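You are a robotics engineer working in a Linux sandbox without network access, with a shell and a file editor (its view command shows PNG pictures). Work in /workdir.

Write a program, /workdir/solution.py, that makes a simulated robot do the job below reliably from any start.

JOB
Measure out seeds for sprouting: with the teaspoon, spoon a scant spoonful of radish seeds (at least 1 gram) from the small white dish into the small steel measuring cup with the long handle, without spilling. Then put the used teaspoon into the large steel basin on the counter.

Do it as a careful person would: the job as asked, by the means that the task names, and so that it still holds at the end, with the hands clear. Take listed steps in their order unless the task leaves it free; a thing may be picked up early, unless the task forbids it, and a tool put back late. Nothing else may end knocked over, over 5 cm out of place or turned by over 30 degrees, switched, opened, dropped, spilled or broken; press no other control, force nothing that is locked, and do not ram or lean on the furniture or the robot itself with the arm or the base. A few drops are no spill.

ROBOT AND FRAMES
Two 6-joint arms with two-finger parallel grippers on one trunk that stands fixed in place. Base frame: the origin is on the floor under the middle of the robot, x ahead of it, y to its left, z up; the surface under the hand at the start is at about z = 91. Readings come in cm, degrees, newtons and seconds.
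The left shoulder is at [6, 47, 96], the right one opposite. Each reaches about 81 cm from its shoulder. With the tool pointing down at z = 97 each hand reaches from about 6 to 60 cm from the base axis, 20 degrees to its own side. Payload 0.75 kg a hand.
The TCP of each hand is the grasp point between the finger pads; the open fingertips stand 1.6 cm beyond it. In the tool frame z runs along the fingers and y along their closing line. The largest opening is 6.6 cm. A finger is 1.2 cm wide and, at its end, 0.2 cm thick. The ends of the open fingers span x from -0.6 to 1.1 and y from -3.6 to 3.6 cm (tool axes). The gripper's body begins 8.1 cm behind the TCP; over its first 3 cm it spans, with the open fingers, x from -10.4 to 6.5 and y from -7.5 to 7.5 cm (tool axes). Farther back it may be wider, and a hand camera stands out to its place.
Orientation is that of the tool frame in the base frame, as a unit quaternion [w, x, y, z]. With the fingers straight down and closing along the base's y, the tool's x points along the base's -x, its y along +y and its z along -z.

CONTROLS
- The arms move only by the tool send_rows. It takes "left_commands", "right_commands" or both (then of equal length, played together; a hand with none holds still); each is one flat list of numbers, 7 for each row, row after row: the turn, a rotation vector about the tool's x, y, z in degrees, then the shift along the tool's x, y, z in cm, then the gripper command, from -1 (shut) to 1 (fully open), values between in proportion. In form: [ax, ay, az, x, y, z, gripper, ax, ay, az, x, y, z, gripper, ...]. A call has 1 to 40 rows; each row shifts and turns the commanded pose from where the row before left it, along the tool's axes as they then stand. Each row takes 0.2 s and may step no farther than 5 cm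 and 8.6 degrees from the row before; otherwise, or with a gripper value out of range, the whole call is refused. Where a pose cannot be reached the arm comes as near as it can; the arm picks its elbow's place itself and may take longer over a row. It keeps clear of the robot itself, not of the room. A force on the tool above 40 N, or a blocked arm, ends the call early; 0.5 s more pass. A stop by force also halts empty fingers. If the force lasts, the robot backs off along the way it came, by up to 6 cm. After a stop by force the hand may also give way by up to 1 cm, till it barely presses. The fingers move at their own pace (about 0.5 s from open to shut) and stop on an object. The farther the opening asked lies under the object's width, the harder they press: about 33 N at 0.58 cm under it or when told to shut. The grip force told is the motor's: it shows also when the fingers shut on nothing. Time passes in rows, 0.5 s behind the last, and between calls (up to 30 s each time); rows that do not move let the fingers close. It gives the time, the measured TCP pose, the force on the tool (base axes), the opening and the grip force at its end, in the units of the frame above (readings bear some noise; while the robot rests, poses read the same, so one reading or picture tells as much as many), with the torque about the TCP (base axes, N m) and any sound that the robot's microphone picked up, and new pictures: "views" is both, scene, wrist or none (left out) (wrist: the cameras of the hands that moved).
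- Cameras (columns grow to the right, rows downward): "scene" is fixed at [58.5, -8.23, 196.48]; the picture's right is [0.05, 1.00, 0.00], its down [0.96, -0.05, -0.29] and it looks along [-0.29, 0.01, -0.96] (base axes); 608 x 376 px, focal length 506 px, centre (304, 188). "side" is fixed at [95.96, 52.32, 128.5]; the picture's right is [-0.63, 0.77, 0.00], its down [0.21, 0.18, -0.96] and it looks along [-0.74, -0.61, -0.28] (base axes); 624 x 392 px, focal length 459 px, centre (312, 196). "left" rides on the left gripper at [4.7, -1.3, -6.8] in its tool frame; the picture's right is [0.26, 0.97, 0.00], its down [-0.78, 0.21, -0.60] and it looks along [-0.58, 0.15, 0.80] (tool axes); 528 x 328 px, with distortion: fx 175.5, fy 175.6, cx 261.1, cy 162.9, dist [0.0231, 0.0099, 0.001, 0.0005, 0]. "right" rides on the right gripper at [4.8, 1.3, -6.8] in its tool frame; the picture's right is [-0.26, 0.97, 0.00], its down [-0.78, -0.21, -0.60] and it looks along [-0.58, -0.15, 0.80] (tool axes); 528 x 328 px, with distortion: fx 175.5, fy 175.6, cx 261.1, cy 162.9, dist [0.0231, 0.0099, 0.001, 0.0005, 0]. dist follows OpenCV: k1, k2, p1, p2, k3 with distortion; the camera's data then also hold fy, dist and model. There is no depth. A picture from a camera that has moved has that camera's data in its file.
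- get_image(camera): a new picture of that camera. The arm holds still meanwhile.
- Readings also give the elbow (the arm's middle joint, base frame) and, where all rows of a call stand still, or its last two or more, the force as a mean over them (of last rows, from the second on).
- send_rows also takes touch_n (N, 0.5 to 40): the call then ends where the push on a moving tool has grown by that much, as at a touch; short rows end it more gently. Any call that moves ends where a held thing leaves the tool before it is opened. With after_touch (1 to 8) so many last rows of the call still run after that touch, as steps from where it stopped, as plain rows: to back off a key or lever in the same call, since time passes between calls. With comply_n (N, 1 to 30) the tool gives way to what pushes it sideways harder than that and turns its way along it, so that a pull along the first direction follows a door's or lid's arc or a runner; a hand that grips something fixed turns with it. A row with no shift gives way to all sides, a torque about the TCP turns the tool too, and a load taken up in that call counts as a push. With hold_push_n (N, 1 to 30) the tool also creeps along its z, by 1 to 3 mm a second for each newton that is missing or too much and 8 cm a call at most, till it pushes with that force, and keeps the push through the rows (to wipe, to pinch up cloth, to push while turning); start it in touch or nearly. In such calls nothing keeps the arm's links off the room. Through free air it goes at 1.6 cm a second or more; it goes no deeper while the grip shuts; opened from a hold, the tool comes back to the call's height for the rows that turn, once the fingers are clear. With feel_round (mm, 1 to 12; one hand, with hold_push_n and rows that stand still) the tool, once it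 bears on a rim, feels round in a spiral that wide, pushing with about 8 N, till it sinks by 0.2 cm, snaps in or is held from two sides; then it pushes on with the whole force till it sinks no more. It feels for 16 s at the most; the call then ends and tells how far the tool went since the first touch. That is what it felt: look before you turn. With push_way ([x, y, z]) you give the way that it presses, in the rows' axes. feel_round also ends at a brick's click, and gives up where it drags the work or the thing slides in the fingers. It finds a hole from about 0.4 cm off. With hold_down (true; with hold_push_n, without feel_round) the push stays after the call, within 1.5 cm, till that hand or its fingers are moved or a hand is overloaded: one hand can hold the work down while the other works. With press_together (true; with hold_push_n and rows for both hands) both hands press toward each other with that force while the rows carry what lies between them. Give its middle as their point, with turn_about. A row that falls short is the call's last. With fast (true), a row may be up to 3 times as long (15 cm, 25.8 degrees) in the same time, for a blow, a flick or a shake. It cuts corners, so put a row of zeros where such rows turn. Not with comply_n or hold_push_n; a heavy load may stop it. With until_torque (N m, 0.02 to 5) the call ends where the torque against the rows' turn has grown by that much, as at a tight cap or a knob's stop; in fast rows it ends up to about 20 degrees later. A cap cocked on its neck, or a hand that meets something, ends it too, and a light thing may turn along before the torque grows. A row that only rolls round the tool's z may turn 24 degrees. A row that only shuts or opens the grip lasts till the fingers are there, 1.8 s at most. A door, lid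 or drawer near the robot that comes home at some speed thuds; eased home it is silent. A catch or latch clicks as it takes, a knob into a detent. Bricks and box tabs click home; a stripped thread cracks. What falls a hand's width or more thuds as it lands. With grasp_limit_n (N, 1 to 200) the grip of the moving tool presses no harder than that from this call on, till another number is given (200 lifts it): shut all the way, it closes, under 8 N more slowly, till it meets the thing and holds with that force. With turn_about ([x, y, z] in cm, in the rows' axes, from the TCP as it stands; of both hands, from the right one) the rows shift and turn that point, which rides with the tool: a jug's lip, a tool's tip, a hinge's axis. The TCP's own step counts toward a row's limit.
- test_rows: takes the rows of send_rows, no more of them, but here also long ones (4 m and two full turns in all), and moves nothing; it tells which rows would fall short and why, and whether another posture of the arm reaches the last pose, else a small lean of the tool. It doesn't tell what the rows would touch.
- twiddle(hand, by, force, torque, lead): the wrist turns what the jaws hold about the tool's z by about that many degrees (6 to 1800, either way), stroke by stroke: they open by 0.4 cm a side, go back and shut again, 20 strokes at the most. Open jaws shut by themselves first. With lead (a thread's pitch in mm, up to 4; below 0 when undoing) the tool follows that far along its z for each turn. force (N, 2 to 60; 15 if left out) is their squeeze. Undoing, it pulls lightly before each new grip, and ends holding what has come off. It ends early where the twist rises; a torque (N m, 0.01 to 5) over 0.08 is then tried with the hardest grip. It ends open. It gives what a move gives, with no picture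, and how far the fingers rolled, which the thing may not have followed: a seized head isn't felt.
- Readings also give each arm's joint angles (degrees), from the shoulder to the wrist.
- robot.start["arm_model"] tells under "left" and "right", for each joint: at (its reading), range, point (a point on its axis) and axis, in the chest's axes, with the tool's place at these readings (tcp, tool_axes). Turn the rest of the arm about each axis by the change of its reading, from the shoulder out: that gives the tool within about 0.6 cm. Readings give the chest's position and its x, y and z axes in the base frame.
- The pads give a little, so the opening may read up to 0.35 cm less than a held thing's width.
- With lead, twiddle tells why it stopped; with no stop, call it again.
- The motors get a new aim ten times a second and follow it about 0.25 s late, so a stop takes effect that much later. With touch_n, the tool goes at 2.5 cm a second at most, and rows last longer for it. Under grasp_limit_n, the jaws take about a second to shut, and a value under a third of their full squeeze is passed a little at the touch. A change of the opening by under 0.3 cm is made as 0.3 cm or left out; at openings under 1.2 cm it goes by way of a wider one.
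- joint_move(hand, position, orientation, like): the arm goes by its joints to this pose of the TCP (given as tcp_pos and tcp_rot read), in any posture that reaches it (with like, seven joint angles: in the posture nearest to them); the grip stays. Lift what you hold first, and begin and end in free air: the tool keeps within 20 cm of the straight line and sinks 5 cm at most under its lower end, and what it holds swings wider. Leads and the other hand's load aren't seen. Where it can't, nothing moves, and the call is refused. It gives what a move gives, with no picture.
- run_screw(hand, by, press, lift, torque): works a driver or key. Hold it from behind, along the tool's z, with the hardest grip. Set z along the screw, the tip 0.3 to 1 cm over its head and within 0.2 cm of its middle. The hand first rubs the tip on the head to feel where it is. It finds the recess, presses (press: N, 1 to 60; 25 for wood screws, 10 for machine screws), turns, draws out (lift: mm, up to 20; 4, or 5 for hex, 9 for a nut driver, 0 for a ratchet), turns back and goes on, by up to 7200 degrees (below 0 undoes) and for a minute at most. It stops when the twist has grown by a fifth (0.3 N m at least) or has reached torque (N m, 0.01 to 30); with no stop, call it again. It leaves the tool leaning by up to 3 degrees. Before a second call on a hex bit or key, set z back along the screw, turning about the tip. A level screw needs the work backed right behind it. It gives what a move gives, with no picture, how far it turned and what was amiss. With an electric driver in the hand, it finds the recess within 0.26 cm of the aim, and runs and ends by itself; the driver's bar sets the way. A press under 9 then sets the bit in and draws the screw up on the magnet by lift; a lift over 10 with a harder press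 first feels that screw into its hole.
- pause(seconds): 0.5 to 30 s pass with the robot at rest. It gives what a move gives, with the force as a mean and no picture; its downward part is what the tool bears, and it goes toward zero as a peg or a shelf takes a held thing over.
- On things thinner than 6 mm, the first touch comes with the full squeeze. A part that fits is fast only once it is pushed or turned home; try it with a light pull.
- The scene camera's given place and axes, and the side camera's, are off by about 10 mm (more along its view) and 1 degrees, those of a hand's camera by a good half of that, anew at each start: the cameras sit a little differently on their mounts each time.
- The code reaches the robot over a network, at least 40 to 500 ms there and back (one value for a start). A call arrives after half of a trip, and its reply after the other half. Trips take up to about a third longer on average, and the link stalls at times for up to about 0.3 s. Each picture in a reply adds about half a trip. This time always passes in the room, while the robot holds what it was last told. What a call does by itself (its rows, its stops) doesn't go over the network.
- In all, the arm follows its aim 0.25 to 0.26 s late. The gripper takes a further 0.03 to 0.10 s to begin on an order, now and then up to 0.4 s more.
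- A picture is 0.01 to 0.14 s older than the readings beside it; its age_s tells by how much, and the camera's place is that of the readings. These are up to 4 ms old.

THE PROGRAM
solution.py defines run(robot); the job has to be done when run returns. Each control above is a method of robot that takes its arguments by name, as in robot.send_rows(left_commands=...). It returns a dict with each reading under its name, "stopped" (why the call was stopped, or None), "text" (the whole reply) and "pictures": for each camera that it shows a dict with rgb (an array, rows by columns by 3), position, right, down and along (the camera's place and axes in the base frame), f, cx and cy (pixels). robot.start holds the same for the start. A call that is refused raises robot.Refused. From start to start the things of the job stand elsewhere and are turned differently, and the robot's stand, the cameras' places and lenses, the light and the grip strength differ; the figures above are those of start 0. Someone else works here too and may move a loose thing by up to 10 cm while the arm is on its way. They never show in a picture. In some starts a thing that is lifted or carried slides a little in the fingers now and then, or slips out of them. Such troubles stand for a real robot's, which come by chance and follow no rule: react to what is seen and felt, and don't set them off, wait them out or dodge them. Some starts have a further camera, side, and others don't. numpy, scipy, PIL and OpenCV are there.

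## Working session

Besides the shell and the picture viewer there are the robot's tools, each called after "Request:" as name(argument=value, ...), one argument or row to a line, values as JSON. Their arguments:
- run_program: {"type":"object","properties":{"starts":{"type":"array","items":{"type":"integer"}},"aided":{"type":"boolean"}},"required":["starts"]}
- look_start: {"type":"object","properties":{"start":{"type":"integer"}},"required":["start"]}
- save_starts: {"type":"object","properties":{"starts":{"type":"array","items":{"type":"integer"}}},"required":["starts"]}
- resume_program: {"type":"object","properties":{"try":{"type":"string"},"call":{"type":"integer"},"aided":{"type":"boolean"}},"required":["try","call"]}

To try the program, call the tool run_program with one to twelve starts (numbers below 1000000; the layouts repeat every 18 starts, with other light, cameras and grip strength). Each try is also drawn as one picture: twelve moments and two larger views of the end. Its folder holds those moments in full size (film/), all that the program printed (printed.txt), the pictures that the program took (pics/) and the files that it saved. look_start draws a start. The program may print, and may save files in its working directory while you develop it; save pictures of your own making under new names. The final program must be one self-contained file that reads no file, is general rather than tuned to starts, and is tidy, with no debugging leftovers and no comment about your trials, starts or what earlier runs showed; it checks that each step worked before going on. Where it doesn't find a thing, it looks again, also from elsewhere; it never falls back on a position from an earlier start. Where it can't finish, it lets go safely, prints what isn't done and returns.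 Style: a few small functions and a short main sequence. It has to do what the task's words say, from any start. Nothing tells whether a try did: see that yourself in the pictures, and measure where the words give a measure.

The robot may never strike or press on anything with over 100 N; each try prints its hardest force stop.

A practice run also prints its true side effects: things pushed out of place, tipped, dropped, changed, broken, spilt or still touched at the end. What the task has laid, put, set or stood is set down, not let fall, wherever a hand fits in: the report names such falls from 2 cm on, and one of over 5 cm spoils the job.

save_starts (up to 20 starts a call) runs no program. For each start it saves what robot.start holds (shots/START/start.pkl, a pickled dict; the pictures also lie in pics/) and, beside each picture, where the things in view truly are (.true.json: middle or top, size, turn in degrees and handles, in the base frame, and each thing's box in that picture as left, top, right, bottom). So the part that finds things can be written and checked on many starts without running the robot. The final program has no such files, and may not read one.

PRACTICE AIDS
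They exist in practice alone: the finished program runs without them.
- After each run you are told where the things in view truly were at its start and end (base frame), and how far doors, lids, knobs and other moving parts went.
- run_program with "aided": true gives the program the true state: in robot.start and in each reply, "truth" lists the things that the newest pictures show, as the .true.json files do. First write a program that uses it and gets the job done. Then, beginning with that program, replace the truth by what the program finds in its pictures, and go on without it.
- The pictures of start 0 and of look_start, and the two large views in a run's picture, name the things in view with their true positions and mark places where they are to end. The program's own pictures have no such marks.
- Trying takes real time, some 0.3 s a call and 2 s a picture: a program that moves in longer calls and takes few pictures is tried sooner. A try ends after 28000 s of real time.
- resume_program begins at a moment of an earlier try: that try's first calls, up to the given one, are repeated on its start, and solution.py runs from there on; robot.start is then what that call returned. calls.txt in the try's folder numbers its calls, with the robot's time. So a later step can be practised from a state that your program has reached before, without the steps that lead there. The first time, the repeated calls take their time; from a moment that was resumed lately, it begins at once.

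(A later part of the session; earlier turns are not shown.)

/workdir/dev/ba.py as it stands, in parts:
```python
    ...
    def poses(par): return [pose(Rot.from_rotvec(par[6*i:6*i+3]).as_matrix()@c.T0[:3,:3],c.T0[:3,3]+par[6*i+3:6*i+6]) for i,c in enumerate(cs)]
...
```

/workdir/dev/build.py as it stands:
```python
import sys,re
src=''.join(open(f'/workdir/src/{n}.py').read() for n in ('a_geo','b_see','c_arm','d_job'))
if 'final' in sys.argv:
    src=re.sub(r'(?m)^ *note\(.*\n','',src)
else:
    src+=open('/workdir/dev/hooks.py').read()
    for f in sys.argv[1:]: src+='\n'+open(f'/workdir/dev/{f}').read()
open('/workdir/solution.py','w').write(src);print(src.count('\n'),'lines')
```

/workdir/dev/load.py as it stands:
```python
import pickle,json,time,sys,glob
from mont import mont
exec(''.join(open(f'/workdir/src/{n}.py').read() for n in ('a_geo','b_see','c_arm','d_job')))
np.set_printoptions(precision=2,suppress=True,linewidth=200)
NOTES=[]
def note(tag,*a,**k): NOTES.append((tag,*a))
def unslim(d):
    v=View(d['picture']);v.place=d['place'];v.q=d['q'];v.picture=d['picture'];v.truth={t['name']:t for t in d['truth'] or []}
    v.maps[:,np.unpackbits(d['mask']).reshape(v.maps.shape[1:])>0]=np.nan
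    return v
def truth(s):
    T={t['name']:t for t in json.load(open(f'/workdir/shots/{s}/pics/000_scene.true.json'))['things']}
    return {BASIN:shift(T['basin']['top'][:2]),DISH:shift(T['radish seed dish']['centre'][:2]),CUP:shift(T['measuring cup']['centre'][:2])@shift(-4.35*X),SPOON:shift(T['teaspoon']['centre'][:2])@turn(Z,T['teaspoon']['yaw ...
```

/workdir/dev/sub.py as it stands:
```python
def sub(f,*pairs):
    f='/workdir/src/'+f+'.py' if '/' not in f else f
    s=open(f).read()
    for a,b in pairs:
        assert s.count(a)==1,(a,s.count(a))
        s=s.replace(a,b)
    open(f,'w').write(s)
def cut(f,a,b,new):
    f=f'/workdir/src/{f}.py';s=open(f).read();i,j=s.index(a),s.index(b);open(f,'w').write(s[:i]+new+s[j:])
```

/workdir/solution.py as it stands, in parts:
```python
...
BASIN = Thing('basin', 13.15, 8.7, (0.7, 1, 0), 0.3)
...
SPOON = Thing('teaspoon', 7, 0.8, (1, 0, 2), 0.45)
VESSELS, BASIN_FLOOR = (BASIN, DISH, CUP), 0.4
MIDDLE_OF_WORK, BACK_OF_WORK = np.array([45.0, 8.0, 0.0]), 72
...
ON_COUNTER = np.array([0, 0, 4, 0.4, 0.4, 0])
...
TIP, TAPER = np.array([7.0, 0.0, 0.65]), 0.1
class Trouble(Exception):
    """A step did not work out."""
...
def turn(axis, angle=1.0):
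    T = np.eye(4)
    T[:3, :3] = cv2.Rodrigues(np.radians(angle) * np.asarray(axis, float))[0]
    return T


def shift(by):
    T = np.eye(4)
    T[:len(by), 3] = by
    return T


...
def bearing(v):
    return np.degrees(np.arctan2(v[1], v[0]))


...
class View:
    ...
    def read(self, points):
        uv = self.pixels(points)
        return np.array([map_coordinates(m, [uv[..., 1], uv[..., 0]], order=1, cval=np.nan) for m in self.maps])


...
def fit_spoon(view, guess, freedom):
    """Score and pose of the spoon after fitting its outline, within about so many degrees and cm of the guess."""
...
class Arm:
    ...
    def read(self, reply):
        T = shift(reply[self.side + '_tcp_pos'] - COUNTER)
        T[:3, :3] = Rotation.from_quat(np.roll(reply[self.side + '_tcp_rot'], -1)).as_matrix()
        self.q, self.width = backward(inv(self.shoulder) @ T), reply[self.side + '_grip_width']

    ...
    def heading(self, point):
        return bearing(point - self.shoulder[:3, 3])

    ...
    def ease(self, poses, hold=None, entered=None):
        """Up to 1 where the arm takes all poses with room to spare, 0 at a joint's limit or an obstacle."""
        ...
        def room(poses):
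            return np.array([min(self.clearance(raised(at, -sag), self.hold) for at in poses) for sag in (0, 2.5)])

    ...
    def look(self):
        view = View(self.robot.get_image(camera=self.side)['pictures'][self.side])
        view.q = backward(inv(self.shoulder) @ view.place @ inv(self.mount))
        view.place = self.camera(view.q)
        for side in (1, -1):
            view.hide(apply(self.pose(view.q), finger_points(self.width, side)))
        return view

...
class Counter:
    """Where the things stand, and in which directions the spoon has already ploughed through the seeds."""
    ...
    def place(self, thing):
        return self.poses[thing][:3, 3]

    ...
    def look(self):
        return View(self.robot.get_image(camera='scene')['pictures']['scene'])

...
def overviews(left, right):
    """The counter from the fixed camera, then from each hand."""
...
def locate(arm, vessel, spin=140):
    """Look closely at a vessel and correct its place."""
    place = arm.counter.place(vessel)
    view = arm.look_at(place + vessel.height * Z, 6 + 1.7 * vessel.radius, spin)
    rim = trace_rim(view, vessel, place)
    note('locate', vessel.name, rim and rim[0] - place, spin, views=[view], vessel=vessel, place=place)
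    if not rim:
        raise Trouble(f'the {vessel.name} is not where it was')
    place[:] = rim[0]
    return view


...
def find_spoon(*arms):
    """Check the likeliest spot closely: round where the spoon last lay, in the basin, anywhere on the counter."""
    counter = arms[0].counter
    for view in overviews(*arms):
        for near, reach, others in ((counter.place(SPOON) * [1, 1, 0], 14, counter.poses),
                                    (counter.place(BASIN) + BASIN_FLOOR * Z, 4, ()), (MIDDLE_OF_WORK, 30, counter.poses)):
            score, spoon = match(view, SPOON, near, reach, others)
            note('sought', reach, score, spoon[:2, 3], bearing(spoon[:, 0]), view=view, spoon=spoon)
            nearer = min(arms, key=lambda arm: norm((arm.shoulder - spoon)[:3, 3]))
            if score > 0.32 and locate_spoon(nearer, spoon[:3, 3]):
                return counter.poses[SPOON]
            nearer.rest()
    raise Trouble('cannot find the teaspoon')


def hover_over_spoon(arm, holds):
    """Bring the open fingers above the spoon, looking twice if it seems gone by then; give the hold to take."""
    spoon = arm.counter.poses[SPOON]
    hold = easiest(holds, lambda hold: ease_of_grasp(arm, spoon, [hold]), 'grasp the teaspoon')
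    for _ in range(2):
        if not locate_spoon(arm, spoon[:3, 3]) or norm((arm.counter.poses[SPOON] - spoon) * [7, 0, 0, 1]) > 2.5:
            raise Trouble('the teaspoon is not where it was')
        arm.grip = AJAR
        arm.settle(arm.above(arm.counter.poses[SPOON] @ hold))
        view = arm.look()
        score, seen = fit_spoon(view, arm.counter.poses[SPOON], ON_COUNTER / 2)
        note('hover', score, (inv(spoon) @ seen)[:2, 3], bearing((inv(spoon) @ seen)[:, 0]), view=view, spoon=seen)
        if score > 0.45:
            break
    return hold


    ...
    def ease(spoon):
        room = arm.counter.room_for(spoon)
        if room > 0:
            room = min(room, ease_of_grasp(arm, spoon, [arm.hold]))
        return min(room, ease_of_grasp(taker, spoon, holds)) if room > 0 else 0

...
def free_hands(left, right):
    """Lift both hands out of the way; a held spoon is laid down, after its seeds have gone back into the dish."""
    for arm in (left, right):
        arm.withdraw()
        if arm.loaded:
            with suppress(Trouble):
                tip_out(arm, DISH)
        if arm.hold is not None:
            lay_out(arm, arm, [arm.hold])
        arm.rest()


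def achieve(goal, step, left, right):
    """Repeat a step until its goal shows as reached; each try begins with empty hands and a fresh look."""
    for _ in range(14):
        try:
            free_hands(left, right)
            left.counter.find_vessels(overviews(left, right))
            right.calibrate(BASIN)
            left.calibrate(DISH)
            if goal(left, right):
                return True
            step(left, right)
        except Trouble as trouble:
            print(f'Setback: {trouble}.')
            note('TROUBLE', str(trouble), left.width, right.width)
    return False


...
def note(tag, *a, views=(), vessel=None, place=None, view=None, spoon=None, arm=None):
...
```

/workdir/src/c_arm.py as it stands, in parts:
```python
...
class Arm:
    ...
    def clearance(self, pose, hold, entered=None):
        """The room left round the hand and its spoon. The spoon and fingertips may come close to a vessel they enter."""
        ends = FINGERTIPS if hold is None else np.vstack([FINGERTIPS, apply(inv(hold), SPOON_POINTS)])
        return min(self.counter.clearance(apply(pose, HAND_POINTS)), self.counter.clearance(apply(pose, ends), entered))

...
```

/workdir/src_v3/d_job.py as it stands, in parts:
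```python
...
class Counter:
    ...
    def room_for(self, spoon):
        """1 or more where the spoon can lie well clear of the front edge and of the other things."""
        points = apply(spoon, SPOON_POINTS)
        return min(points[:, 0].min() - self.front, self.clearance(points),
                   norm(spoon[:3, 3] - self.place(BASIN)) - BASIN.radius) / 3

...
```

```bash
cd /workdir/dev && (python3 t_plan.py 18 > /tmp/plan_a.txt &) ; sleep 3; python3 - <<'E'
from sub import *
sub('d_job',("""        return min(points[:, 0].min() - self.front, self.clearance(points),
""","""        return min(points[:, 0].min() - self.front, (spoon[0, 3] - self.front) / 2.5, self.clearance(points),
"""))
E
python3 t_plan.py 18; echo; cut -c1-200 /tmp/plan_a.txt | sed 's/.*cup8//' 
```

```text
0 lpick(-3.2,25) 0.99 | dish12,-92 1.10 |  cup8,-74 1.23 | lay[33.  6.],-90 | rpick(-4.5,40f) | asin2,-50 1.12 | lay[ 44. -15.],-50 6.59 4s
1 lpick(-3.2,35) 0.85 | dish11,-44 1.49 |  cup8,-28 1.03 | lay[33.  8.],-105 | rpick(-4.5,40f) | asin2,-58 1.50 | lay[ 44. -13.],-58 6.59 3s
2 lpick(-3.2,25) | dish11,-29 1.49 |  cup8,-87 1.08 | lay[37.  8.],-120 0.81 | rpick(-4.5,40f) 0.81 | asin2,-82 1.20 | lay[ 49. -13.],-82 6.59 4s
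3 lpick(-3.2,40) | dish11,-44 1.19 |  cup8,-52,r16 1.76 | lay[38.  2.],-90 | rpick(-4.5,40f) | asin2,-66 1.03 | lay[ 49. -18.],-66 6.59 3s
4 lpick(-2.5,0) | lay[38.  6.],-90 | lpick(-3.2,48) | dish11,-61 1.49 |  cup8,-42,r16 2.00 | lay[38.  2.],-90 | rpick(-4.5,40f) | asin2,-66 1.03 | lay[ 49. -18.],-66 6.59 3s
5 lpick(-1.0,40f) 0.09 | lay[38. 14.],-105 | lpick(-3.2,40) | dish12,-45 1.09 |  cup8,-18 1.38 | lay[33.  8.],-120 0.97 | rpick(-4.5,40f) | asin2,-58 1.50 | lay[ 44. -13.],-58 6.59 6s
6 lpick(-3.2,44) | dish11,-64 1.64 |  cup8,-34 1.38 | lay[33.  2.],-90 | rpick(-4.5,30f) | asin2,-43 1.41 | lay[ 44. -18.],-43 6.59 3s
7 lpick(-3.2,30) 0.94 | dish11,-26 1.45 |  cup8,-71 1.32 | lay[37. 12.],-135 0.41 | rpick(-2.5,40f) 0.44 | asin2,-117 0.93 | lay[51. -6.],-117 6.59 3s
8 lpick(-3.2,25) 0.60 | dish12,10 1.01 |  cup8,-74 1.23 | lay[33.  8.],-90 0.94 | rpick(-4.5,40f) 0.94 | asin2,-13 1.76 | lay[ 36. -16.],-13 6.59 6s
9 lpick(-3.2,25) 0.93 | dish12,-35 1.88 |  cup8,-68 1.90 | lay[33.  8.],-105 | rpick(-4.5,40f) | asin2,-58 1.50 | lay[ 44. -13.],-58 6.59 4s
10 lpick(-2.5,0) 0.40 | lay[43.  8.],-30 | lpick(-3.2,35) | dish12,-29 1.35 |  cup8,-61 1.23 | lay[35.  8.],-90 0.66 | rpick(-4.5,40f) 0.66 | asin2,-57 1.52 | lay[ 43. -12.],-57 6.59 5s
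11 lpick(-3.2,40) | dish11,-52 1.22 |  cup8,-18 1.38 | lay[35.  8.],-120 0.93 | rpick(-4.5,40f) 0.93 | asin2,-12 1.47 | lay[ 36. -14.],-12 6.59 6s
12 lpick(-2.5,0) | lay[38. 10.],0 | lpick(-3.2,40) | dish12,-43 1.07 |  cup8,-18 1.38 | lay[32.  8.],-90 0.87 | rpick(-4.5,40f) | asin2,-56 1.67 | lay[ 42. -12.],-56 6.59 5s
13 lpick(-2.5,0) | lay[35.  8.],-105 | lpick(-3.2,35) | dish11,-38 1.43 |  cup8,-28 1.03 | lay[33.  8.],-105 | rpick(-4.5,40f) | asin2,-58 1.50 | lay[ 44. -13.],-58 6.59 3s
14 lpick(-3.2,48) | dish10,-53 1.63 |  cup8,-45,r16 1.29 | lay[39.  7.],-90 0.43 | rpick(-4.5,40f) 0.43 | asin2,-71 1.71 | lay[ 46. -14.],-71 6.59 3s
15 lpick(-3.2,48) | dish11,-67 1.52 |  cup8,-34 1.04 | lay[33.  2.],-105 | rpick(-4.5,30f) | asin2,1 1.69 | lay[ 36. -20.],1 6.59 3s
16 lpick(-3.2,25) | dish11,-41 1.29 |  cup8,-68 1.90 | lay[33.  8.],-105 | rpick(-4.5,40f) | asin2,-15 1.64 | lay[ 37. -16.],-15 6.59 3s
17 lpick(-2.5,0) 0.40 | lay[43. 16.],-60 | lpick(-3.2,35) | dish11,-29 1.48 |  cup8,-61 1.23 | lay[40. 24.],-105 | lpick(-4.5,40f) | asin2,123 | lay[40. -5.],123 6.59 2s
0 of 18

,-74 1.23 | lay[30.  2.],-90 | rpick(-4.5,30f) | asin2,-60 1.38 | lay[ 44. -15.],-60 6.59 4s
,-28 1.03 | lay[30.  6.],-90 | rpick(-4.5,30f) | asin2,-68 1.46 | lay[ 44. -13.],-68 6.59 3s
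,-87 1.08 | lay[35.  7.],-90 | rpick(-4.5,40f) | asin2,-82 1.20 | lay[ 49. -13.],-82 6.59 4s
,-52,r16 1.76 | lay[35. -0.],-90 | rpick(-4.5,30f) | asin2,-86 1.55 | lay[ 49. -18.],-86 6.59 3s
,-42,r16 2.00 | lay[35. -0.],-90 | rpick(-4.5,30f) | asin2,-86 1.55 | lay[ 49. -18.],-86 6.59 3s
,-18 1.38 | lay[30.  6.],-90 | rpick(-4.5,30f) | asin2,-68 1.46 | lay[ 44. -13.],-68 6.59 4s
,-34 1.38 | lay[30. -0.],-90 | rpick(-2.5,15f) | asin2,-43 1.25 | lay[ 44. -18.],-43 6.59 3s
,-71 1.32 | lay[37. 12.],-135 0.41 | rpick(-2.5,40f) 0.44 | asin2,-117 0.93 | lay[51. -6.],-117 6.59 3s
,-74 1.23 | lay[32.  8.],-105 | rpick(-4.5,40f) | asin2,-13 1.76 | lay[ 36. -16.],-13 6.59 4s
,-68 1.90 | lay[33.  8.],-105 | rpick(-4.5,40f) | asin2,-58 1.50 | lay[ 44. -13.],-58 6.59 4s
,-61 1.23 | lay[35.  8.],-90 0.66 | rpick(-4.5,40f) 0.66 | asin2,-57 1.52 | lay[ 43. -12.],-57 6.59 5s
,-18 1.38 | lay[32.  8.],-105 | rpick(-4.5,40f) | asin2,-12 1.47 | lay[ 36. -14.],-12 6.59 3s
,-18 1.38 | lay[32.  8.],-90 | rpick(-4.5,40f) | asin2,-56 1.67 | lay[ 42. -12.],-56 6.59 4s
,-28 1.03 | lay[30.  6.],-90 | rpick(-4.5,30f) | asin2,-68 1.46 | lay[ 44. -13.],-68 6.59 3s
,-45,r16 1.29 | lay[39.  7.],-90 0.43 | rpick(-4.5,40f) 0.43 | asin2,-71 1.71 | lay[ 46. -14.],-71 6.59 4s
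,-34 1.04 | lay[33.  2.],-105 | rpick(-4.5,30f) | asin2,1 1.69 | lay[ 36. -20.],1 6.59 3s
,-68 1.90 | lay[32.  7.],-105 | rpick(-4.5,40f) | asin2,-15 1.64 | lay[ 37. -16.],-15 6.59 3s
,-61 1.23 | lay[40. 24.],-105 | lpick(-4.5,40f) | asin2,123 | lay[40. -5.],123 6.59 2s
0 of 18
```

```bash
cd /workdir && python3 dev/build.py final && awk 'length>120{print FILENAME": "FNR": "length": "$0}' solution.py; python3 -m pyflakes solution.py 2>&1 | head; grep -h 'grasped right' runs/03[78]*/notes.txt | sed 's/  */ /g' | cut -c1-150; grep -h 'hover' runs/038*/notes.txt | awk '{printf "%s ",$4}'
```

```text
805 lines
solution.py: 339: 121:         """The room left round the hand and its spoon. The spoon and fingertips may come close to a vessel they enter."""
solution.py: 389: 121:         if self.loaded or self.hold is not None and self.ease(line) > 0.7 * self.ease(ends) and all(room(line) > needed):
solution.py: 519: 122:         raise Trouble('cannot find the ' + ' or the '.join(vessel.name for vessel in VESSELS if vessel not in self.poses))
solution.py: 586: 122:                                     (counter.place(BASIN) + BASIN_FLOOR * Z, 4, ()), (MIDDLE_OF_WORK, 30, counter.poses)):
solution.py: 674: 126:     return [[shift(place) @ turn(Z, arm.heading(place) + yaw) @ shift([ahead, 0, height]) @ turn(X, roll * max(pitch, 0) / 60)
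python3.13: No module named pyflakes
50 271.8 grasped right 0.59 [ 0.16 -0.2 0.17] [-0.52 -0.34 -0.4 ] TRUE [29.1, 0.4, 91.7] -90.0 0 EST [27.34 0.94 91.7 ] -92 1 F0
65 364.3 grasped right 0.82 [-0.24 0.03 0.16] [-0.04 -0.08 0.1 ] TRUE [33.1, 7.9, 91.7] -91.0 0 EST [30.78 10.18 91.7 ] -89 0 F0
95 469.9 grasped right 0.8 [0.07 0.21 0.12] [ 0.07 0.2 -0.07] TRUE [35.2, 7.7, 91.7] -92.0 1 EST [32.92 10.05 91.7 ] -90 0 F0
51 284.3 grasped right 0.75 [ 0.16 -0.04 -0.54] [ 0.05 -0.67 -0.09] TRUE [34.9, 9.0, 91.7] -122.0 0 EST [33.05 8.33 91.7 ] -124 0 F0
76 383.8 grasped right 0.81 [-0.09 0.13 -0.02] [-0.23 0.17 -0.71] TRUE [39.0, 7.5, 91.7] -90.0 2 EST [36.84 6.92 91.7 ] -90 0 F0
78 356.6 grasped right 0.76 [-0.02 -0.49 -0.1 ] [-0.83 -0.03 0.42] TRUE [38.3, 7.9, 91.7] -106.0 1 EST [37.33 7.51 91.7 ] -107 1 F0
89 448.0 grasped right 0.63 [-0.14 -0.35 0.09] [-0.61 -0.07 0.2 ] TRUE [34.1, 3.9, 91.7] -121.0 2 EST [33.43 4.23 91.7 ] -121 1 F0
49 275.2 grasped right 0.58 [-0.05 -0.82 -0.01] [-0.72 0.06 0.21] TRUE [31.6, 8.2, 91.7] -101.0 14 EST [32.74 8.49 91.7 ] -106 1 F0
114 490.8 grasped right 0.72 [ 0.08 -0.5 0.09] [-0.4 -0.04 0.35] TRUE [37.2, 3.1, 91.7] -120.0 1 EST [37.37 2.45 91.7 ] -122 0 F0
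87 429.7 grasped right 0.8 [-0.21 -0.58 0.14] [-0.48 0.47 0.48] TRUE [35.1, -1.0, 91.7] -90.0 2 EST [35.11 -2.21 91.7 ] -93 0 F0
49 285.1 grasped right 0.47 [-0.04 -0.01 -0.04] [ 0.36 -0.03 0.02] TRUE [33.1, -0.4, 91.7] -3.0 7 EST [34.28 0.37 91.7 ] -3 0 F0
84 346.5 grasped right 0.62 [-0.01 -0.76 -0.03] [-0.4 0.11 0.48] TRUE [35.8, 12.8, 91.7] -117.0 6 EST [34.93 11.72 91.7 ] -120 0 F0
128 465.9 grasped right 0.61 [ 0. -0.35 -0.04] [-0.26 0.13 0.25] TRUE [35.4, 12.0, 91.7] -120.0 5 EST [34.59 10.75 91.7 ] -121 0 F0
103 492.6 grasped right 0.41 [ 0.03 -0.62 -0.14] [-0.78 -0.81 -0.07] TRUE [28.9, 4.2, 91.7] -88.0 11 EST [30.24 4.56 91.7 ] -93 1 F0
118 542.0 grasped right 0.65 [-0.07 -0.53 -0.09] [-0.74 0.61 -0.03] TRUE [25.8, 4.2, 91.7] 51.0 176 EST [26.93 3.98 91.7 ] 49 1 F0
48 239.7 grasped right 0.61 [0.02 0.03 0.07] [-0.07 -0.06 -0.15] TRUE [29.1, 2.9, 91.7] -91.0 0 EST [30.07 4.01 91.7 ] -92 0 F21
60 285.5 grasped right 0.76 [-0.01 -0.38 0.14] [-0.39 -0.12 -0.13] TRUE [28.5, 5.3, 91.7] -88.0 4 EST [30.48 2.83 91.7 ] -91 0 F18
86 367.3 grasped right 0.81 [-0.21 -0.12 0.16] [-0.15 0.06 0.45] TRUE [29.0, 4.4, 91.7] -86.0 175 EST [31.02 2.19 91.7 ] -89 0 F9
67 328.0 grasped right 0.79 [-0.05 -0.17 -0.13] [-0.17 0.18 -0.09] TRUE [38.4, 7.5, 91.7] -106.0 1 EST [37.63 7.34 91.7 ] -108 0 F10
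109 466.2 grasped right 0.73 [-0.09 -0.12 0.13] [-0.12 -0.09 -0.24] TRUE [37.0, 8.0, 91.7] -121.0 1 EST [38.56 7.45 91.7 ] -122 0 F26
59 338.6 grasped right 0.79 [-0.14 -0.41 0.2 ] [-0.91 -0.2 -0.17] TRUE [40.0, 3.9, 91.7] -91.0 0 EST [39.77 4.87 91.7 ] -92 1 F21
50 266.2 grasped right 0.61 [ 0.09 -0.45 -0. ] [-0.47 -0.26 0.66] TRUE [34.6, 12.6, 91.7] -118.0 4 EST [34.46 12.28 91.7 ] -120 0 F16
84 366.9 grasped right 0.74 [-0.07 -0.1 0.19] [-0.37 0.2 -0.46] TRUE [34.2, 8.8, 91.7] -89.0 0 EST [33.13 7.97 91.7 ] -90 0 F11
62 311.2 grasped right 0.72 [-0.01 -0.22 0.1 ] [-0.54 -0.04 -0.16] TRUE [37.1, 0.9, 91.7] -89.0 0 EST [37.26 0.1 91.7 ] -91 1 F11
75 323.1 grasped right 0.6 [-0.03 -0.47 0.19] [-0.12 -0.34 0.27] TRUE [27.9, 0.8, 91.7] -90.0 4 EST [29.15 -0.75 91.7 ] -93 0 F18
121 520.9 grasped right 0.76 [ 0.05 0.03 -0.02] [-0.52 0.06 -0.44] TRUE [30.1, 7.3, 91.7] -90.0 1 EST [28.62 6.03 91.7 ] -89 1 F8
65 319.9 grasped right 0.43 [-0.03 -0.32 -0.1 ] [-0.21 -0.5 0.27] TRUE [29.2, 4.4, 91.7] -91.0 4 EST [30.64 4.81 91.7 ] -93 0 F19
89 412.4 grasped right 0.59 [-0.17 -0.12 -0.1 ] [-0.39 -0.42 0.31] TRUE [29.1, 2.9, 91.7] -90.0 0 EST [30.55 3.25 91.7 ] -92 0 F22
0.62 0.59 0.9 0.62 0.4 0.42 0.57 0.4 0.36 0.69 0.69 0.38 0.36 0.73 0.52 0.51 0.6 0.14 0.57 0.42 0.45 0.71 0.58 0.48 0.51 0.48 0.82 0.67 0.11 0.77 0.48 0.58 0.55 0.47 0.06 0.45 0.44 0.56 0.56 0.61 0.61 0.68 0.66 0.67 0.61 0.45 0.66 0.66 0.54 0.59 0.51 
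```

```bash
cd /workdir/dev && python3 - <<'E'
from sub import *
sub('c_arm',
('''"""The room left round the hand and its spoon. The spoon and fingertips may come close to a vessel they enter."""''',
 '''"""The room left round the hand and its spoon. Spoon and fingertips may come close to a vessel they enter."""'''),
("""        if self.loaded or self.hold is not None and self.ease(line) > 0.7 * self.ease(ends) and all(room(line) > needed):
""","""        free = self.ease(line) > 0.7 * self.ease(ends) and all(room(line) > needed)
        if self.loaded or self.hold is not None and free:
"""))
sub('d_job',
("""        raise Trouble('cannot find the ' + ' or the '.join(vessel.name for vessel in VESSELS if vessel not in self.poses))
""","""        missing = [vessel.name for vessel in VESSELS if vessel not in self.poses]
        raise Trouble('cannot find the ' + ' or the '.join(missing))
"""),
("""    counter = arms[0].counter
    for view in overviews(*arms):
        for near, reach, others in ((counter.place(SPOON) * [1, 1, 0], 14, counter.poses),
                                    (counter.place(BASIN) + BASIN_FLOOR * Z, 4, ()), (MIDDLE_OF_WORK, 30, counter.poses)):
""","""    counter = arms[0].counter
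    areas = [(counter.place(SPOON) * [1, 1, 0], 14, counter.poses), (counter.place(BASIN) + BASIN_FLOOR * Z, 4, ()),
             (MIDDLE_OF_WORK, 30, counter.poses)]
    for view in overviews(*arms):
        for near, reach, others in areas:
"""),
("""        view = arm.look()
        score, seen = fit_spoon(view, arm.counter.poses[SPOON], ON_COUNTER / 2)
        note('hover', score, (inv(spoon) @ seen)[:2, 3], bearing((inv(spoon) @ seen)[:, 0]), view=view, spoon=seen)
        if score > 0.45:
            break
""","""        if fit_spoon(arm.look(), arm.counter.poses[SPOON], ON_COUNTER / 2)[0] > 0.45:
            break
        note('hover again')
"""),
("""    place = arm.counter.place(vessel)
    return [[shift(place) @ turn(Z, arm.heading(place) + yaw) @ shift([ahead, 0, height]) @ turn(X, roll * max(pitch, 0) / 60)
             @ turn(Y, pitch) @ shift(-TIP) for ahead, height, pitch in stroke]
            for roll in rolls for stroke in strokes for yaw in sorted(range(-180, 180, 10), key=abs)]
""","""    place = arm.counter.place(vessel)
    sides = [shift(place) @ turn(Z, arm.heading(place) + yaw) for yaw in sorted(range(-180, 180, 10), key=abs)]
    return [[side @ shift([ahead, 0, height]) @ turn(X, roll * max(pitch, 0) / 60) @ turn(Y, pitch) @ shift(-TIP)
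             for ahead, height, pitch in stroke] for roll, stroke, side in product(rolls, strokes, sides)]
"""),
("        except Trouble as trouble:","        except (Trouble, left.robot.Refused) as trouble:"),
("""    with suppress(Trouble):
        free_hands(*arms)""","""    with suppress(Trouble, robot.Refused):
        free_hands(*arms)"""))
E
cd .. && python3 dev/build.py final && awk 'length>120{print FNR": "length}' solution.py; python3 - <<'E'
import ast,re
s=open('/workdir/solution.py').read();t=ast.parse(s)
from collections import Counter
c=Counter(re.findall(r'\w+',s))
for n in ast.walk(t):
    if isinstance(n,ast.Name) and isinstance(n.ctx,ast.Store) and c[n.id]<2: print('unused',n.id)
    if isinstance(n,(ast.FunctionDef,ast.ClassDef)) and c[n.name]<2: print('unused def',n.name)
    if isinstance(n,ast.alias) and c[n.asname or n.name]<2: print('unused import',n.name)
    if isinstance(n,ast.FunctionDef):
        st={x.id for x in ast.walk(n) if isinstance(x,ast.Name) and isinstance(x.ctx,ast.Store)}|{a.arg for a in n.args.args};ld={x.id for x in ast.walk(n) if isinstance(x,ast.Name) and isinstance(x.ctx,ast.Load)}
        if st-ld-{'_','self'}: print(n.name,st-ld)
E
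grep -c 'note(' solution.py
```

```text
806 lines
seeds_in_cup {'right'}
spoon_in_basin {'right'}
unused def run
0
```

Request:
run_program(
  starts=[100,101,102,103,104,105,106,107,108,109,110,111],
)

```text
start 100: the program ran to its end; ended at 555 s after 236 calls; force stops 0; side effects: none; picture: runs/039_start100/film.png
truly, at the start (base frame, cm): teaspoon middle [44.8, 7.7, 91.7], turned 12.0 degrees; radish seed dish middle [49.7, 22.3, 93.3], turned 168.0 degrees; measuring cup middle [57.2, 38.0, 93.6], turned 0.0 degrees; basin top [43.4, -12.4, 91.4], turned 92.0 degrees; kitchen scale tare button middle [61.8, -37.1, 92.9], slid to -0.0 (shut 0.0, open 0.2); steel basin middle [43.4, -12.4, 95.4], turned 92.0 degrees
truly, at the end (base frame, cm): teaspoon middle [43.5, -12.2, 92.1], turned -56.0 degrees; radish seed dish middle [49.7, 22.3, 93.3], turned 168.0 degrees; measuring cup middle [57.2, 38.0, 93.6], turned 0.0 degrees; basin top [43.4, -12.4, 91.4], turned 92.0 degrees; kitchen scale tare button middle [61.8, -37.1, 92.9], slid to -0.0 (shut 0.0, open 0.2); steel basin middle [43.4, -12.4, 95.4], turned 92.0 degrees
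truly, parts that move: kitchen scale tare button slides from 0 (shut) to 2 (open) mm: -0 at the start, -0 to -0 on the way, -0 at the end; seed cupboard drawer slides from 0 (shut) to 475 (open) mm: 0 at the start, 0 to 0 on the way, 0 at the end; right crockery cupboard door turns from 0 (shut) to 108 (open) degrees: 0 at the start, 0 to 0 on the way, 0 at the end
Setback: the teaspoon turned in the fingers.
Setback: the teaspoon turned in the fingers.
Setback: the teaspoon slipped from the right hand.

start 101: the program ran to its end; ended at 333 s after 127 calls; force stops 0; side effects: none; picture: runs/039_start101/film.png
truly, at the start (base frame, cm): teaspoon middle [32.0, 7.0, 91.7], turned -21.0 degrees; radish seed dish middle [48.0, 8.6, 93.3], turned -155.0 degrees; measuring cup middle [52.2, 33.0, 93.6], turned 0.0 degrees; basin top [35.5, -14.1, 91.4], turned -89.0 degrees; kitchen scale tare button middle [56.8, -42.1, 92.9], slid to -0.0 (shut 0.0, open 0.2); steel basin middle [35.5, -14.1, 95.4], turned -89.0 degrees; kitchen scale middle [65.0, -36.0, 91.9], turned -86.0 degrees
truly, at the end (base frame, cm): teaspoon middle [35.7, -14.3, 92.1], turned -10.0 degrees; radish seed dish middle [48.0, 8.6, 93.3], turned -155.0 degrees; measuring cup middle [52.2, 33.0, 93.6], turned 0.0 degrees; basin top [35.5, -14.1, 91.4], turned -88.0 degrees; kitchen scale tare button middle [56.8, -42.1, 92.9], slid to -0.0 (shut 0.0, open 0.2); steel basin middle [35.5, -14.1, 95.4], turned -88.0 degrees; kitchen scale middle [65.0, -36.0, 91.9], turned -86.0 degrees; rag middle [66.8, 38.2, 91.5], its own corners [[52.5, 45.9, 91.1], [62.4, 24.5, 91.1], [77.5, 28.9, 92.4], [58.6, 43.1, 91.4]], 61% lying open
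truly, parts that move: kitchen scale tare button slides from 0 (shut) to 2 (open) mm: -0 at the start, -0 to -0 on the way, -0 at the end; seed cupboard drawer slides from 0 (shut) to 475 (open) mm: 0 at the start, 0 to 0 on the way, 0 at the end; right crockery cupboard door turns from 0 (shut) to 108 (open) degrees: 0 at the start, 0 to 0 on the way, 0 at the end

start 102: the program ran to its end; ended at 389 s after 142 calls; force stops 0; side effects: none; picture: runs/039_start102/film.png
truly, at the start (base frame, cm): teaspoon middle [36.7, 13.0, 91.7], turned 66.0 degrees; radish seed dish middle [48.7, 19.0, 93.3], turned 170.0 degrees; measuring cup middle [52.2, 33.0, 93.6], turned 0.0 degrees; basin top [42.4, -11.8, 91.4], turned -89.0 degrees; kitchen scale tare button middle [56.8, -42.1, 92.9], slid to -0.0 (shut 0.0, open 0.2); steel basin middle [42.4, -11.8, 95.4], turned -89.0 degrees; kitchen scale middle [65.0, -36.0, 91.9], turned -86.0 degrees
truly, at the end (base frame, cm): teaspoon middle [42.8, -11.8, 92.1], turned -55.0 degrees; radish seed dish middle [48.7, 19.0, 93.3], turned 170.0 degrees; measuring cup middle [52.2, 33.0, 93.6], turned 0.0 degrees; basin top [42.4, -11.8, 91.4], turned -89.0 degrees; steel basin middle [42.4, -11.8, 95.4], turned -89.0 degrees; kitchen scale middle [65.0, -36.0, 91.9], turned -86.0 degrees; rag middle [66.8, 38.2, 91.5], its own corners [[52.5, 45.9, 91.1], [62.4, 24.5, 91.1], [77.5, 28.9, 92.4], [58.6, 43.1, 91.4]], 61% lying open
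truly, parts that move: kitchen scale tare button slides from 0 (shut) to 2 (open) mm: -0 at the start, -0 to -0 on the way, -0 at the end; seed cupboard drawer slides from 0 (shut) to 475 (open) mm: 0 at the start, 0 to 0 on the way, 0 at the end; right crockery cupboard door turns from 0 (shut) to 108 (open) degrees: 0 at the start, 0 to 0 on the way, 0 at the end

start 103: the program ran to its end; ended at 605 s after 244 calls; force stops 0; side effects: none; picture: runs/039_start103/film.png
truly, at the start (base frame, cm): teaspoon middle [33.6, 10.0, 91.7], turned -176.0 degrees; radish seed dish middle [47.4, 14.2, 93.3], turned 103.0 degrees; measuring cup middle [52.2, 33.0, 93.6], turned 0.0 degrees; basin top [44.0, -13.0, 91.4], turned -90.0 degrees; kitchen scale tare button middle [56.8, -42.1, 92.9], slid to -0.0 (shut 0.0, open 0.2); steel basin middle [44.0, -13.0, 95.4], turned -90.0 degrees; kitchen scale middle [65.0, -36.0, 91.9], turned -86.0 degrees
truly, at the end (base frame, cm): teaspoon middle [44.1, -12.7, 92.1], turned -57.0 degrees; radish seed dish middle [47.4, 14.2, 93.3], turned 103.0 degrees; measuring cup middle [52.2, 33.0, 93.6], turned 0.0 degrees; basin top [44.0, -13.1, 91.4], turned -90.0 degrees; kitchen scale tare button middle [56.8, -42.1, 92.9], slid to -0.0 (shut 0.0, open 0.2); steel basin middle [44.0, -13.1, 95.4], turned -90.0 degrees; kitchen scale middle [65.0, -36.0, 91.9], turned -86.0 degrees; rag middle [66.8, 38.2, 91.5], its own corners [[52.5, 45.9, 91.1], [62.4, 24.5, 91.1], [77.5, 28.9, 92.4], [58.6, 43.1, 91.4]], 61% lying open
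truly, parts that move: kitchen scale tare button slides from 0 (shut) to 2 (open) mm: -0 at the start, -0 to -0 on the way, -0 at the end; seed cupboard drawer slides from 0 (shut) to 475 (open) mm: 0 at the start, 0 to 0 on the way, 0 at the end; right crockery cupboard door turns from 0 (shut) to 108 (open) degrees: 0 at the start, 0 to 0 on the way, 0 at the end
Setback: the teaspoon is not where it was.
Setback: the teaspoon slipped from the left hand.
Setback: the teaspoon slid too far in the fingers to reach the seeds.
Setback: the fingers missed the teaspoon's handle.

start 104: the program ran to its end; ended at 287 s after 117 calls; force stops 0; side effects: none; picture: runs/039_start104/film.png
truly, at the start (base frame, cm): teaspoon middle [42.2, 13.1, 91.7], turned -88.0 degrees; radish seed dish middle [57.2, 13.9, 93.3], turned 171.0 degrees; measuring cup middle [62.2, 33.0, 93.6], turned 0.0 degrees; basin top [46.3, -13.8, 91.4], turned -1.0 degrees; steel basin middle [46.3, -13.8, 95.4], turned -1.0 degrees; kitchen scale tare button middle [66.8, -42.1, 92.9], slid to -0.0 (shut 0.0, open 0.2)
truly, at the end (base frame, cm): teaspoon middle [45.8, -13.6, 92.1], turned 144.0 degrees; radish seed dish middle [57.3, 13.8, 93.3], turned 171.0 degrees; measuring cup middle [62.2, 33.0, 93.6], turned 0.0 degrees; basin top [46.4, -13.7, 91.4], turned -1.0 degrees; kitchen scale tare button middle [66.8, -42.1, 92.9], slid to -0.0 (shut 0.0, open 0.2); steel basin middle [46.4, -13.7, 95.4], turned -1.0 degrees
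truly, parts that move: kitchen scale tare button slides from 0 (shut) to 2 (open) mm: -0 at the start, -0 to -0 on the way, -0 at the end; seed cupboard drawer slides from 0 (shut) to 475 (open) mm: 0 at the start, 0 to 0 on the way, 0 at the end; right crockery cupboard door turns from 0 (shut) to 108 (open) degrees: 0 at the start, 0 to 0 on the way, 0 at the end

start 105: the program ran to its end; ended at 326 s after 131 calls; force stops 0; side effects: none; picture: runs/039_start105/film.png
truly, at the start (base frame, cm): teaspoon middle [36.0, 3.0, 91.7], turned -90.0 degrees; radish seed dish middle [46.0, 3.9, 93.3], turned -55.0 degrees; measuring cup middle [52.2, 28.0, 93.6], turned 0.0 degrees; basin top [36.4, -20.2, 91.4], turned -96.0 degrees; steel basin middle [36.4, -20.2, 95.4], turned -96.0 degrees; kitchen scale tare button middle [56.8, -47.1, 92.9], slid to -0.0 (shut 0.0, open 0.2); kitchen scale middle [65.0, -41.0, 91.9], turned -86.0 degrees; seed cupboard drawer middle [47.8, -31.4, 78.0], slid to 0.0 (shut 0.0, open 47.5)
truly, at the end (base frame, cm): teaspoon middle [36.9, -20.0, 92.1], turned 4.0 degrees; radish seed dish middle [46.0, 3.9, 93.3], turned -55.0 degrees; measuring cup middle [52.2, 28.0, 93.6], turned 0.0 degrees; basin top [36.4, -20.2, 91.4], turned -96.0 degrees; kitchen scale tare button middle [56.8, -47.1, 92.9], slid to -0.0 (shut 0.0, open 0.2); steel basin middle [36.4, -20.2, 95.4], turned -96.0 degrees; kitchen scale middle [65.0, -41.0, 91.9], turned -86.0 degrees
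truly, parts that move: kitchen scale tare button slides from 0 (shut) to 2 (open) mm: -0 at the start, -0 to -0 on the way, -0 at the end; seed cupboard drawer slides from 0 (shut) to 475 (open) mm: 0 at the start, 0 to 0 on the way, 0 at the end

start 106: the program ran to its end; ended at 403 s after 162 calls; force stops 0; side effects: none; picture: runs/039_start106/film.png
truly, at the start (base frame, cm): teaspoon middle [30.1, 9.8, 91.7], turned -65.0 degrees; radish seed dish middle [45.4, 12.8, 93.3], turned -22.0 degrees; measuring cup middle [52.2, 33.0, 93.6], turned 0.0 degrees; basin top [36.6, -15.9, 91.4], turned 89.0 degrees; kitchen scale tare button middle [56.8, -42.1, 92.9], slid to -0.0 (shut 0.0, open 0.2); steel basin middle [36.6, -15.9, 95.4], turned 89.0 degrees; kitchen scale middle [65.0, -36.0, 91.9], turned -86.0 degrees
truly, at the end (base frame, cm): teaspoon middle [36.7, -15.6, 92.1], turned -15.0 degrees; radish seed dish middle [45.4, 12.8, 93.3], turned -22.0 degrees; measuring cup middle [52.2, 33.0, 93.6], turned 0.0 degrees; basin top [36.6, -15.9, 91.4], turned 90.0 degrees; kitchen scale tare button middle [56.8, -42.1, 92.9], slid to -0.0 (shut 0.0, open 0.2); steel basin middle [36.6, -15.9, 95.4], turned 90.0 degrees; kitchen scale middle [65.0, -36.0, 91.9], turned -86.0 degrees
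truly, parts that move: kitchen scale tare button slides from 0 (shut) to 2 (open) mm: -0 at the start, -0 to -0 on the way, -0 at the end; seed cupboard drawer slides from 0 (shut) to 475 (open) mm: 0 at the start, 0 to 0 on the way, 0 at the end
Setback: the teaspoon is not where it was.

start 107: the program ran to its end; ended at 649 s after 284 calls; force stops 0; side effects: none; picture: runs/039_start107/film.png
truly, at the start (base frame, cm): teaspoon middle [49.5, 12.0, 91.7], turned -7.0 degrees; radish seed dish middle [53.3, 20.7, 93.3], turned -91.0 degrees; measuring cup middle [57.2, 38.0, 93.6], turned 0.0 degrees; basin top [40.7, -6.2, 91.4], turned 84.0 degrees; kitchen scale tare button middle [61.8, -37.1, 92.9], slid to -0.0 (shut 0.0, open 0.2)
truly, at the end (base frame, cm): teaspoon middle [41.0, -6.3, 92.1], turned -59.0 degrees; radish seed dish middle [53.3, 20.7, 93.3], turned -91.0 degrees; measuring cup middle [57.2, 38.0, 93.6], turned 0.0 degrees; basin top [40.7, -6.2, 91.4], turned 84.0 degrees; kitchen scale tare button middle [61.8, -37.1, 92.9], slid to -0.0 (shut 0.0, open 0.2)
truly, parts that move: kitchen scale tare button slides from 0 (shut) to 2 (open) mm: -0 at the start, -0 to -0 on the way, -0 at the end; seed cupboard drawer slides from 0 (shut) to 475 (open) mm: 0 at the start, 0 to 0 on the way, 0 at the end; right crockery cupboard door turns from 0 (shut) to 108 (open) degrees: 0 at the start, 0 to 0 on the way, 0 at the end
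Setback: the teaspoon is not where it was.
Setback: the teaspoon slipped from the right hand.
Setback: the teaspoon slipped from the right hand.
Setback: the teaspoon slipped from the right hand.

start 108: the program ran to its end; ended at 961 s after 360 calls; force stops 0; side effects: none; picture: runs/039_start108/film.png
truly, at the start (base frame, cm): teaspoon middle [30.3, 8.4, 91.7], turned 60.0 degrees; radish seed dish middle [43.9, 13.3, 93.3], turned -117.0 degrees; measuring cup middle [52.2, 28.0, 93.6], turned 0.0 degrees; basin top [44.4, -14.9, 91.4], turned 1.0 degrees; kitchen scale tare button middle [56.8, -47.1, 92.9], slid to -0.0 (shut 0.0, open 0.2); steel basin middle [44.4, -14.9, 95.4], turned 1.0 degrees; kitchen scale middle [65.0, -41.0, 91.9], turned -86.0 degrees; seed cupboard drawer middle [47.8, -31.4, 78.0], slid to 0.0 (shut 0.0, open 47.5)
truly, at the end (base frame, cm): teaspoon middle [44.4, -14.5, 92.1], turned -58.0 degrees; radish seed dish middle [43.9, 13.3, 93.3], turned -117.0 degrees; measuring cup middle [52.2, 28.0, 93.6], turned 0.0 degrees; basin top [44.4, -14.9, 91.4], turned 1.0 degrees; kitchen scale tare button middle [56.8, -47.1, 92.9], slid to -0.0 (shut 0.0, open 0.2); steel basin middle [44.4, -14.9, 95.4], turned 1.0 degrees; kitchen scale middle [65.0, -41.0, 91.9], turned -86.0 degrees; seed cupboard drawer middle [47.8, -31.4, 78.0], slid to 0.0 (shut 0.0, open 47.5)
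truly, parts that move: kitchen scale tare button slides from 0 (shut) to 2 (open) mm: -0 at the start, -0 to -0 on the way, -0 at the end; seed cupboard drawer slides from 0 (shut) to 475 (open) mm: 0 at the start, 0 to 0 on the way, 0 at the end; right crockery cupboard door turns from 0 (shut) to 108 (open) degrees: 0 at the start, 0 to 0 on the way, 0 at the end
Setback: the teaspoon slipped from the left hand.
Setback: the teaspoon slipped from the left hand.
Setback: the teaspoon slipped from the left hand.
Setback: the teaspoon slipped from the left hand.
Setback: the teaspoon slipped from the left hand.
Setback: the teaspoon slipped from the left hand.
Setback: the teaspoon slipped from the right hand.

start 109: the program ran to its end; ended at 660 s after 252 calls; force stops 0; side effects: none; picture: runs/039_start109/film.png
truly, at the start (base frame, cm): teaspoon middle [26.5, 8.9, 91.7], turned -79.0 degrees; radish seed dish middle [45.4, 9.6, 93.3], turned 13.0 degrees; measuring cup middle [52.2, 33.0, 93.6], turned 0.0 degrees; basin top [44.0, -13.0, 91.4], turned -90.0 degrees; kitchen scale tare button middle [56.8, -42.1, 92.9], slid to -0.0 (shut 0.0, open 0.2); steel basin middle [44.0, -13.0, 95.4], turned -90.0 degrees; kitchen scale middle [65.0, -36.0, 91.9], turned -86.0 degrees
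truly, at the end (base frame, cm): teaspoon middle [43.9, -12.9, 92.1], turned 134.0 degrees; radish seed dish middle [45.7, 9.3, 93.3], turned 12.0 degrees; measuring cup middle [52.2, 33.0, 93.6], turned 0.0 degrees; basin top [44.0, -13.0, 91.4], turned -90.0 degrees; kitchen scale tare button middle [56.8, -42.1, 92.9], slid to -0.0 (shut 0.0, open 0.2); rag middle [66.8, 38.2, 91.5], its own corners [[52.5, 45.9, 91.1], [62.4, 24.5, 91.1], [77.5, 28.9, 92.4], [58.6, 43.1, 91.4]], 61% lying open; kitchen scale middle [65.0, -36.0, 91.9], turned -86.0 degrees; steel basin middle [44.0, -13.0, 95.4], turned -90.0 degrees
truly, parts that move: kitchen scale tare button slides from 0 (shut) to 2 (open) mm: -0 at the start, -0 to -0 on the way, -0 at the end; seed cupboard drawer slides from 0 (shut) to 475 (open) mm: 0 at the start, 0 to 0 on the way, 0 at the end
Setback: the teaspoon is not where it was.
Setback: the teaspoon slipped from the right hand.
Setback: the teaspoon slipped from the right hand.
Setback: the teaspoon slipped from the right hand.
Setback: the teaspoon slipped from the right hand.

start 110: the program ran to its end; ended at 758 s after 263 calls; force stops 0; side effects: none; picture: runs/039_start110/film.png
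truly, at the start (base frame, cm): teaspoon middle [37.1, 17.4, 91.7], turned -42.0 degrees; radish seed dish middle [51.2, 21.7, 93.3], turned 166.0 degrees; measuring cup middle [57.2, 33.0, 93.6], turned 0.0 degrees; basin top [49.0, -13.0, 91.4], turned -90.0 degrees; kitchen scale tare button middle [61.8, -42.1, 92.9], slid to -0.0 (shut 0.0, open 0.2); steel basin middle [49.0, -13.0, 95.4], turned -90.0 degrees
truly, at the end (base frame, cm): teaspoon middle [42.6, 4.3, 91.7], turned -137.0 degrees; radish seed dish middle [51.2, 21.7, 93.3], turned 166.0 degrees; measuring cup middle [57.2, 33.0, 93.6], turned 0.0 degrees; basin top [47.5, -13.2, 91.4], turned -100.0 degrees; steel basin middle [47.5, -13.2, 95.4], turned -100.0 degrees
truly, parts that move: kitchen scale tare button slides from 0 (shut) to 2 (open) mm: -0 at the start, -0 to -0 on the way, -0 at the end; seed cupboard drawer slides from 0 (shut) to 475 (open) mm: 0 at the start, 0 to 0 on the way, 0 at the end; right crockery cupboard door turns from 0 (shut) to 108 (open) degrees: 0 at the start, 0 to 0 on the way, 0 at the end
Setback: the teaspoon is not where it was.
Setback: something keeps the fingers from the teaspoon.
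Setback: something keeps the fingers from the teaspoon.
Setback: something keeps the fingers from the teaspoon.
Setback: something keeps the fingers from the teaspoon.
Setback: something keeps the fingers from the teaspoon.
Setback: no way to grasp the teaspoon.
Setback: no way to grasp the teaspoon.
Setback: no way to grasp the teaspoon.
Setback: no way to grasp the teaspoon.
Setback: no way to grasp the teaspoon.
Setback: no way to grasp the teaspoon.
Setback: no way to grasp the teaspoon.
Setback: no way to grasp the teaspoon.
Not done: the teaspoon is not in the basin.

start 111: the program ran to its end; ended at 295 s after 122 calls; force stops 0; side effects: none; picture: runs/039_start111/film.png
truly, at the start (base frame, cm): teaspoon middle [42.4, 1.5, 91.7], turned -31.0 degrees; radish seed dish middle [52.3, 15.3, 93.3], turned -174.0 degrees; measuring cup middle [57.2, 28.0, 93.6], turned 0.0 degrees; basin top [49.0, -18.0, 91.4], turned -90.0 degrees; kitchen scale tare button middle [61.8, -47.1, 92.9], slid to -0.0 (shut 0.0, open 0.2); steel basin middle [49.0, -18.0, 95.4], turned -90.0 degrees
truly, at the end (base frame, cm): teaspoon middle [49.1, -18.3, 92.1], turned -85.0 degrees; radish seed dish middle [52.3, 15.3, 93.3], turned -174.0 degrees; measuring cup middle [57.2, 28.0, 93.6], turned 0.0 degrees; basin top [49.0, -18.0, 91.4], turned -90.0 degrees; kitchen scale tare button middle [61.8, -47.1, 92.9], slid to -0.0 (shut 0.0, open 0.2); steel basin middle [49.0, -18.0, 95.4], turned -90.0 degrees
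truly, parts that move: kitchen scale tare button slides from 0 (shut) to 2 (open) mm: -0 at the start, -0 to -0 on the way, -0 at the end; seed cupboard drawer slides from 0 (shut) to 475 (open) mm: 0 at the start, 0 to 0 on the way, 0 at the end
```

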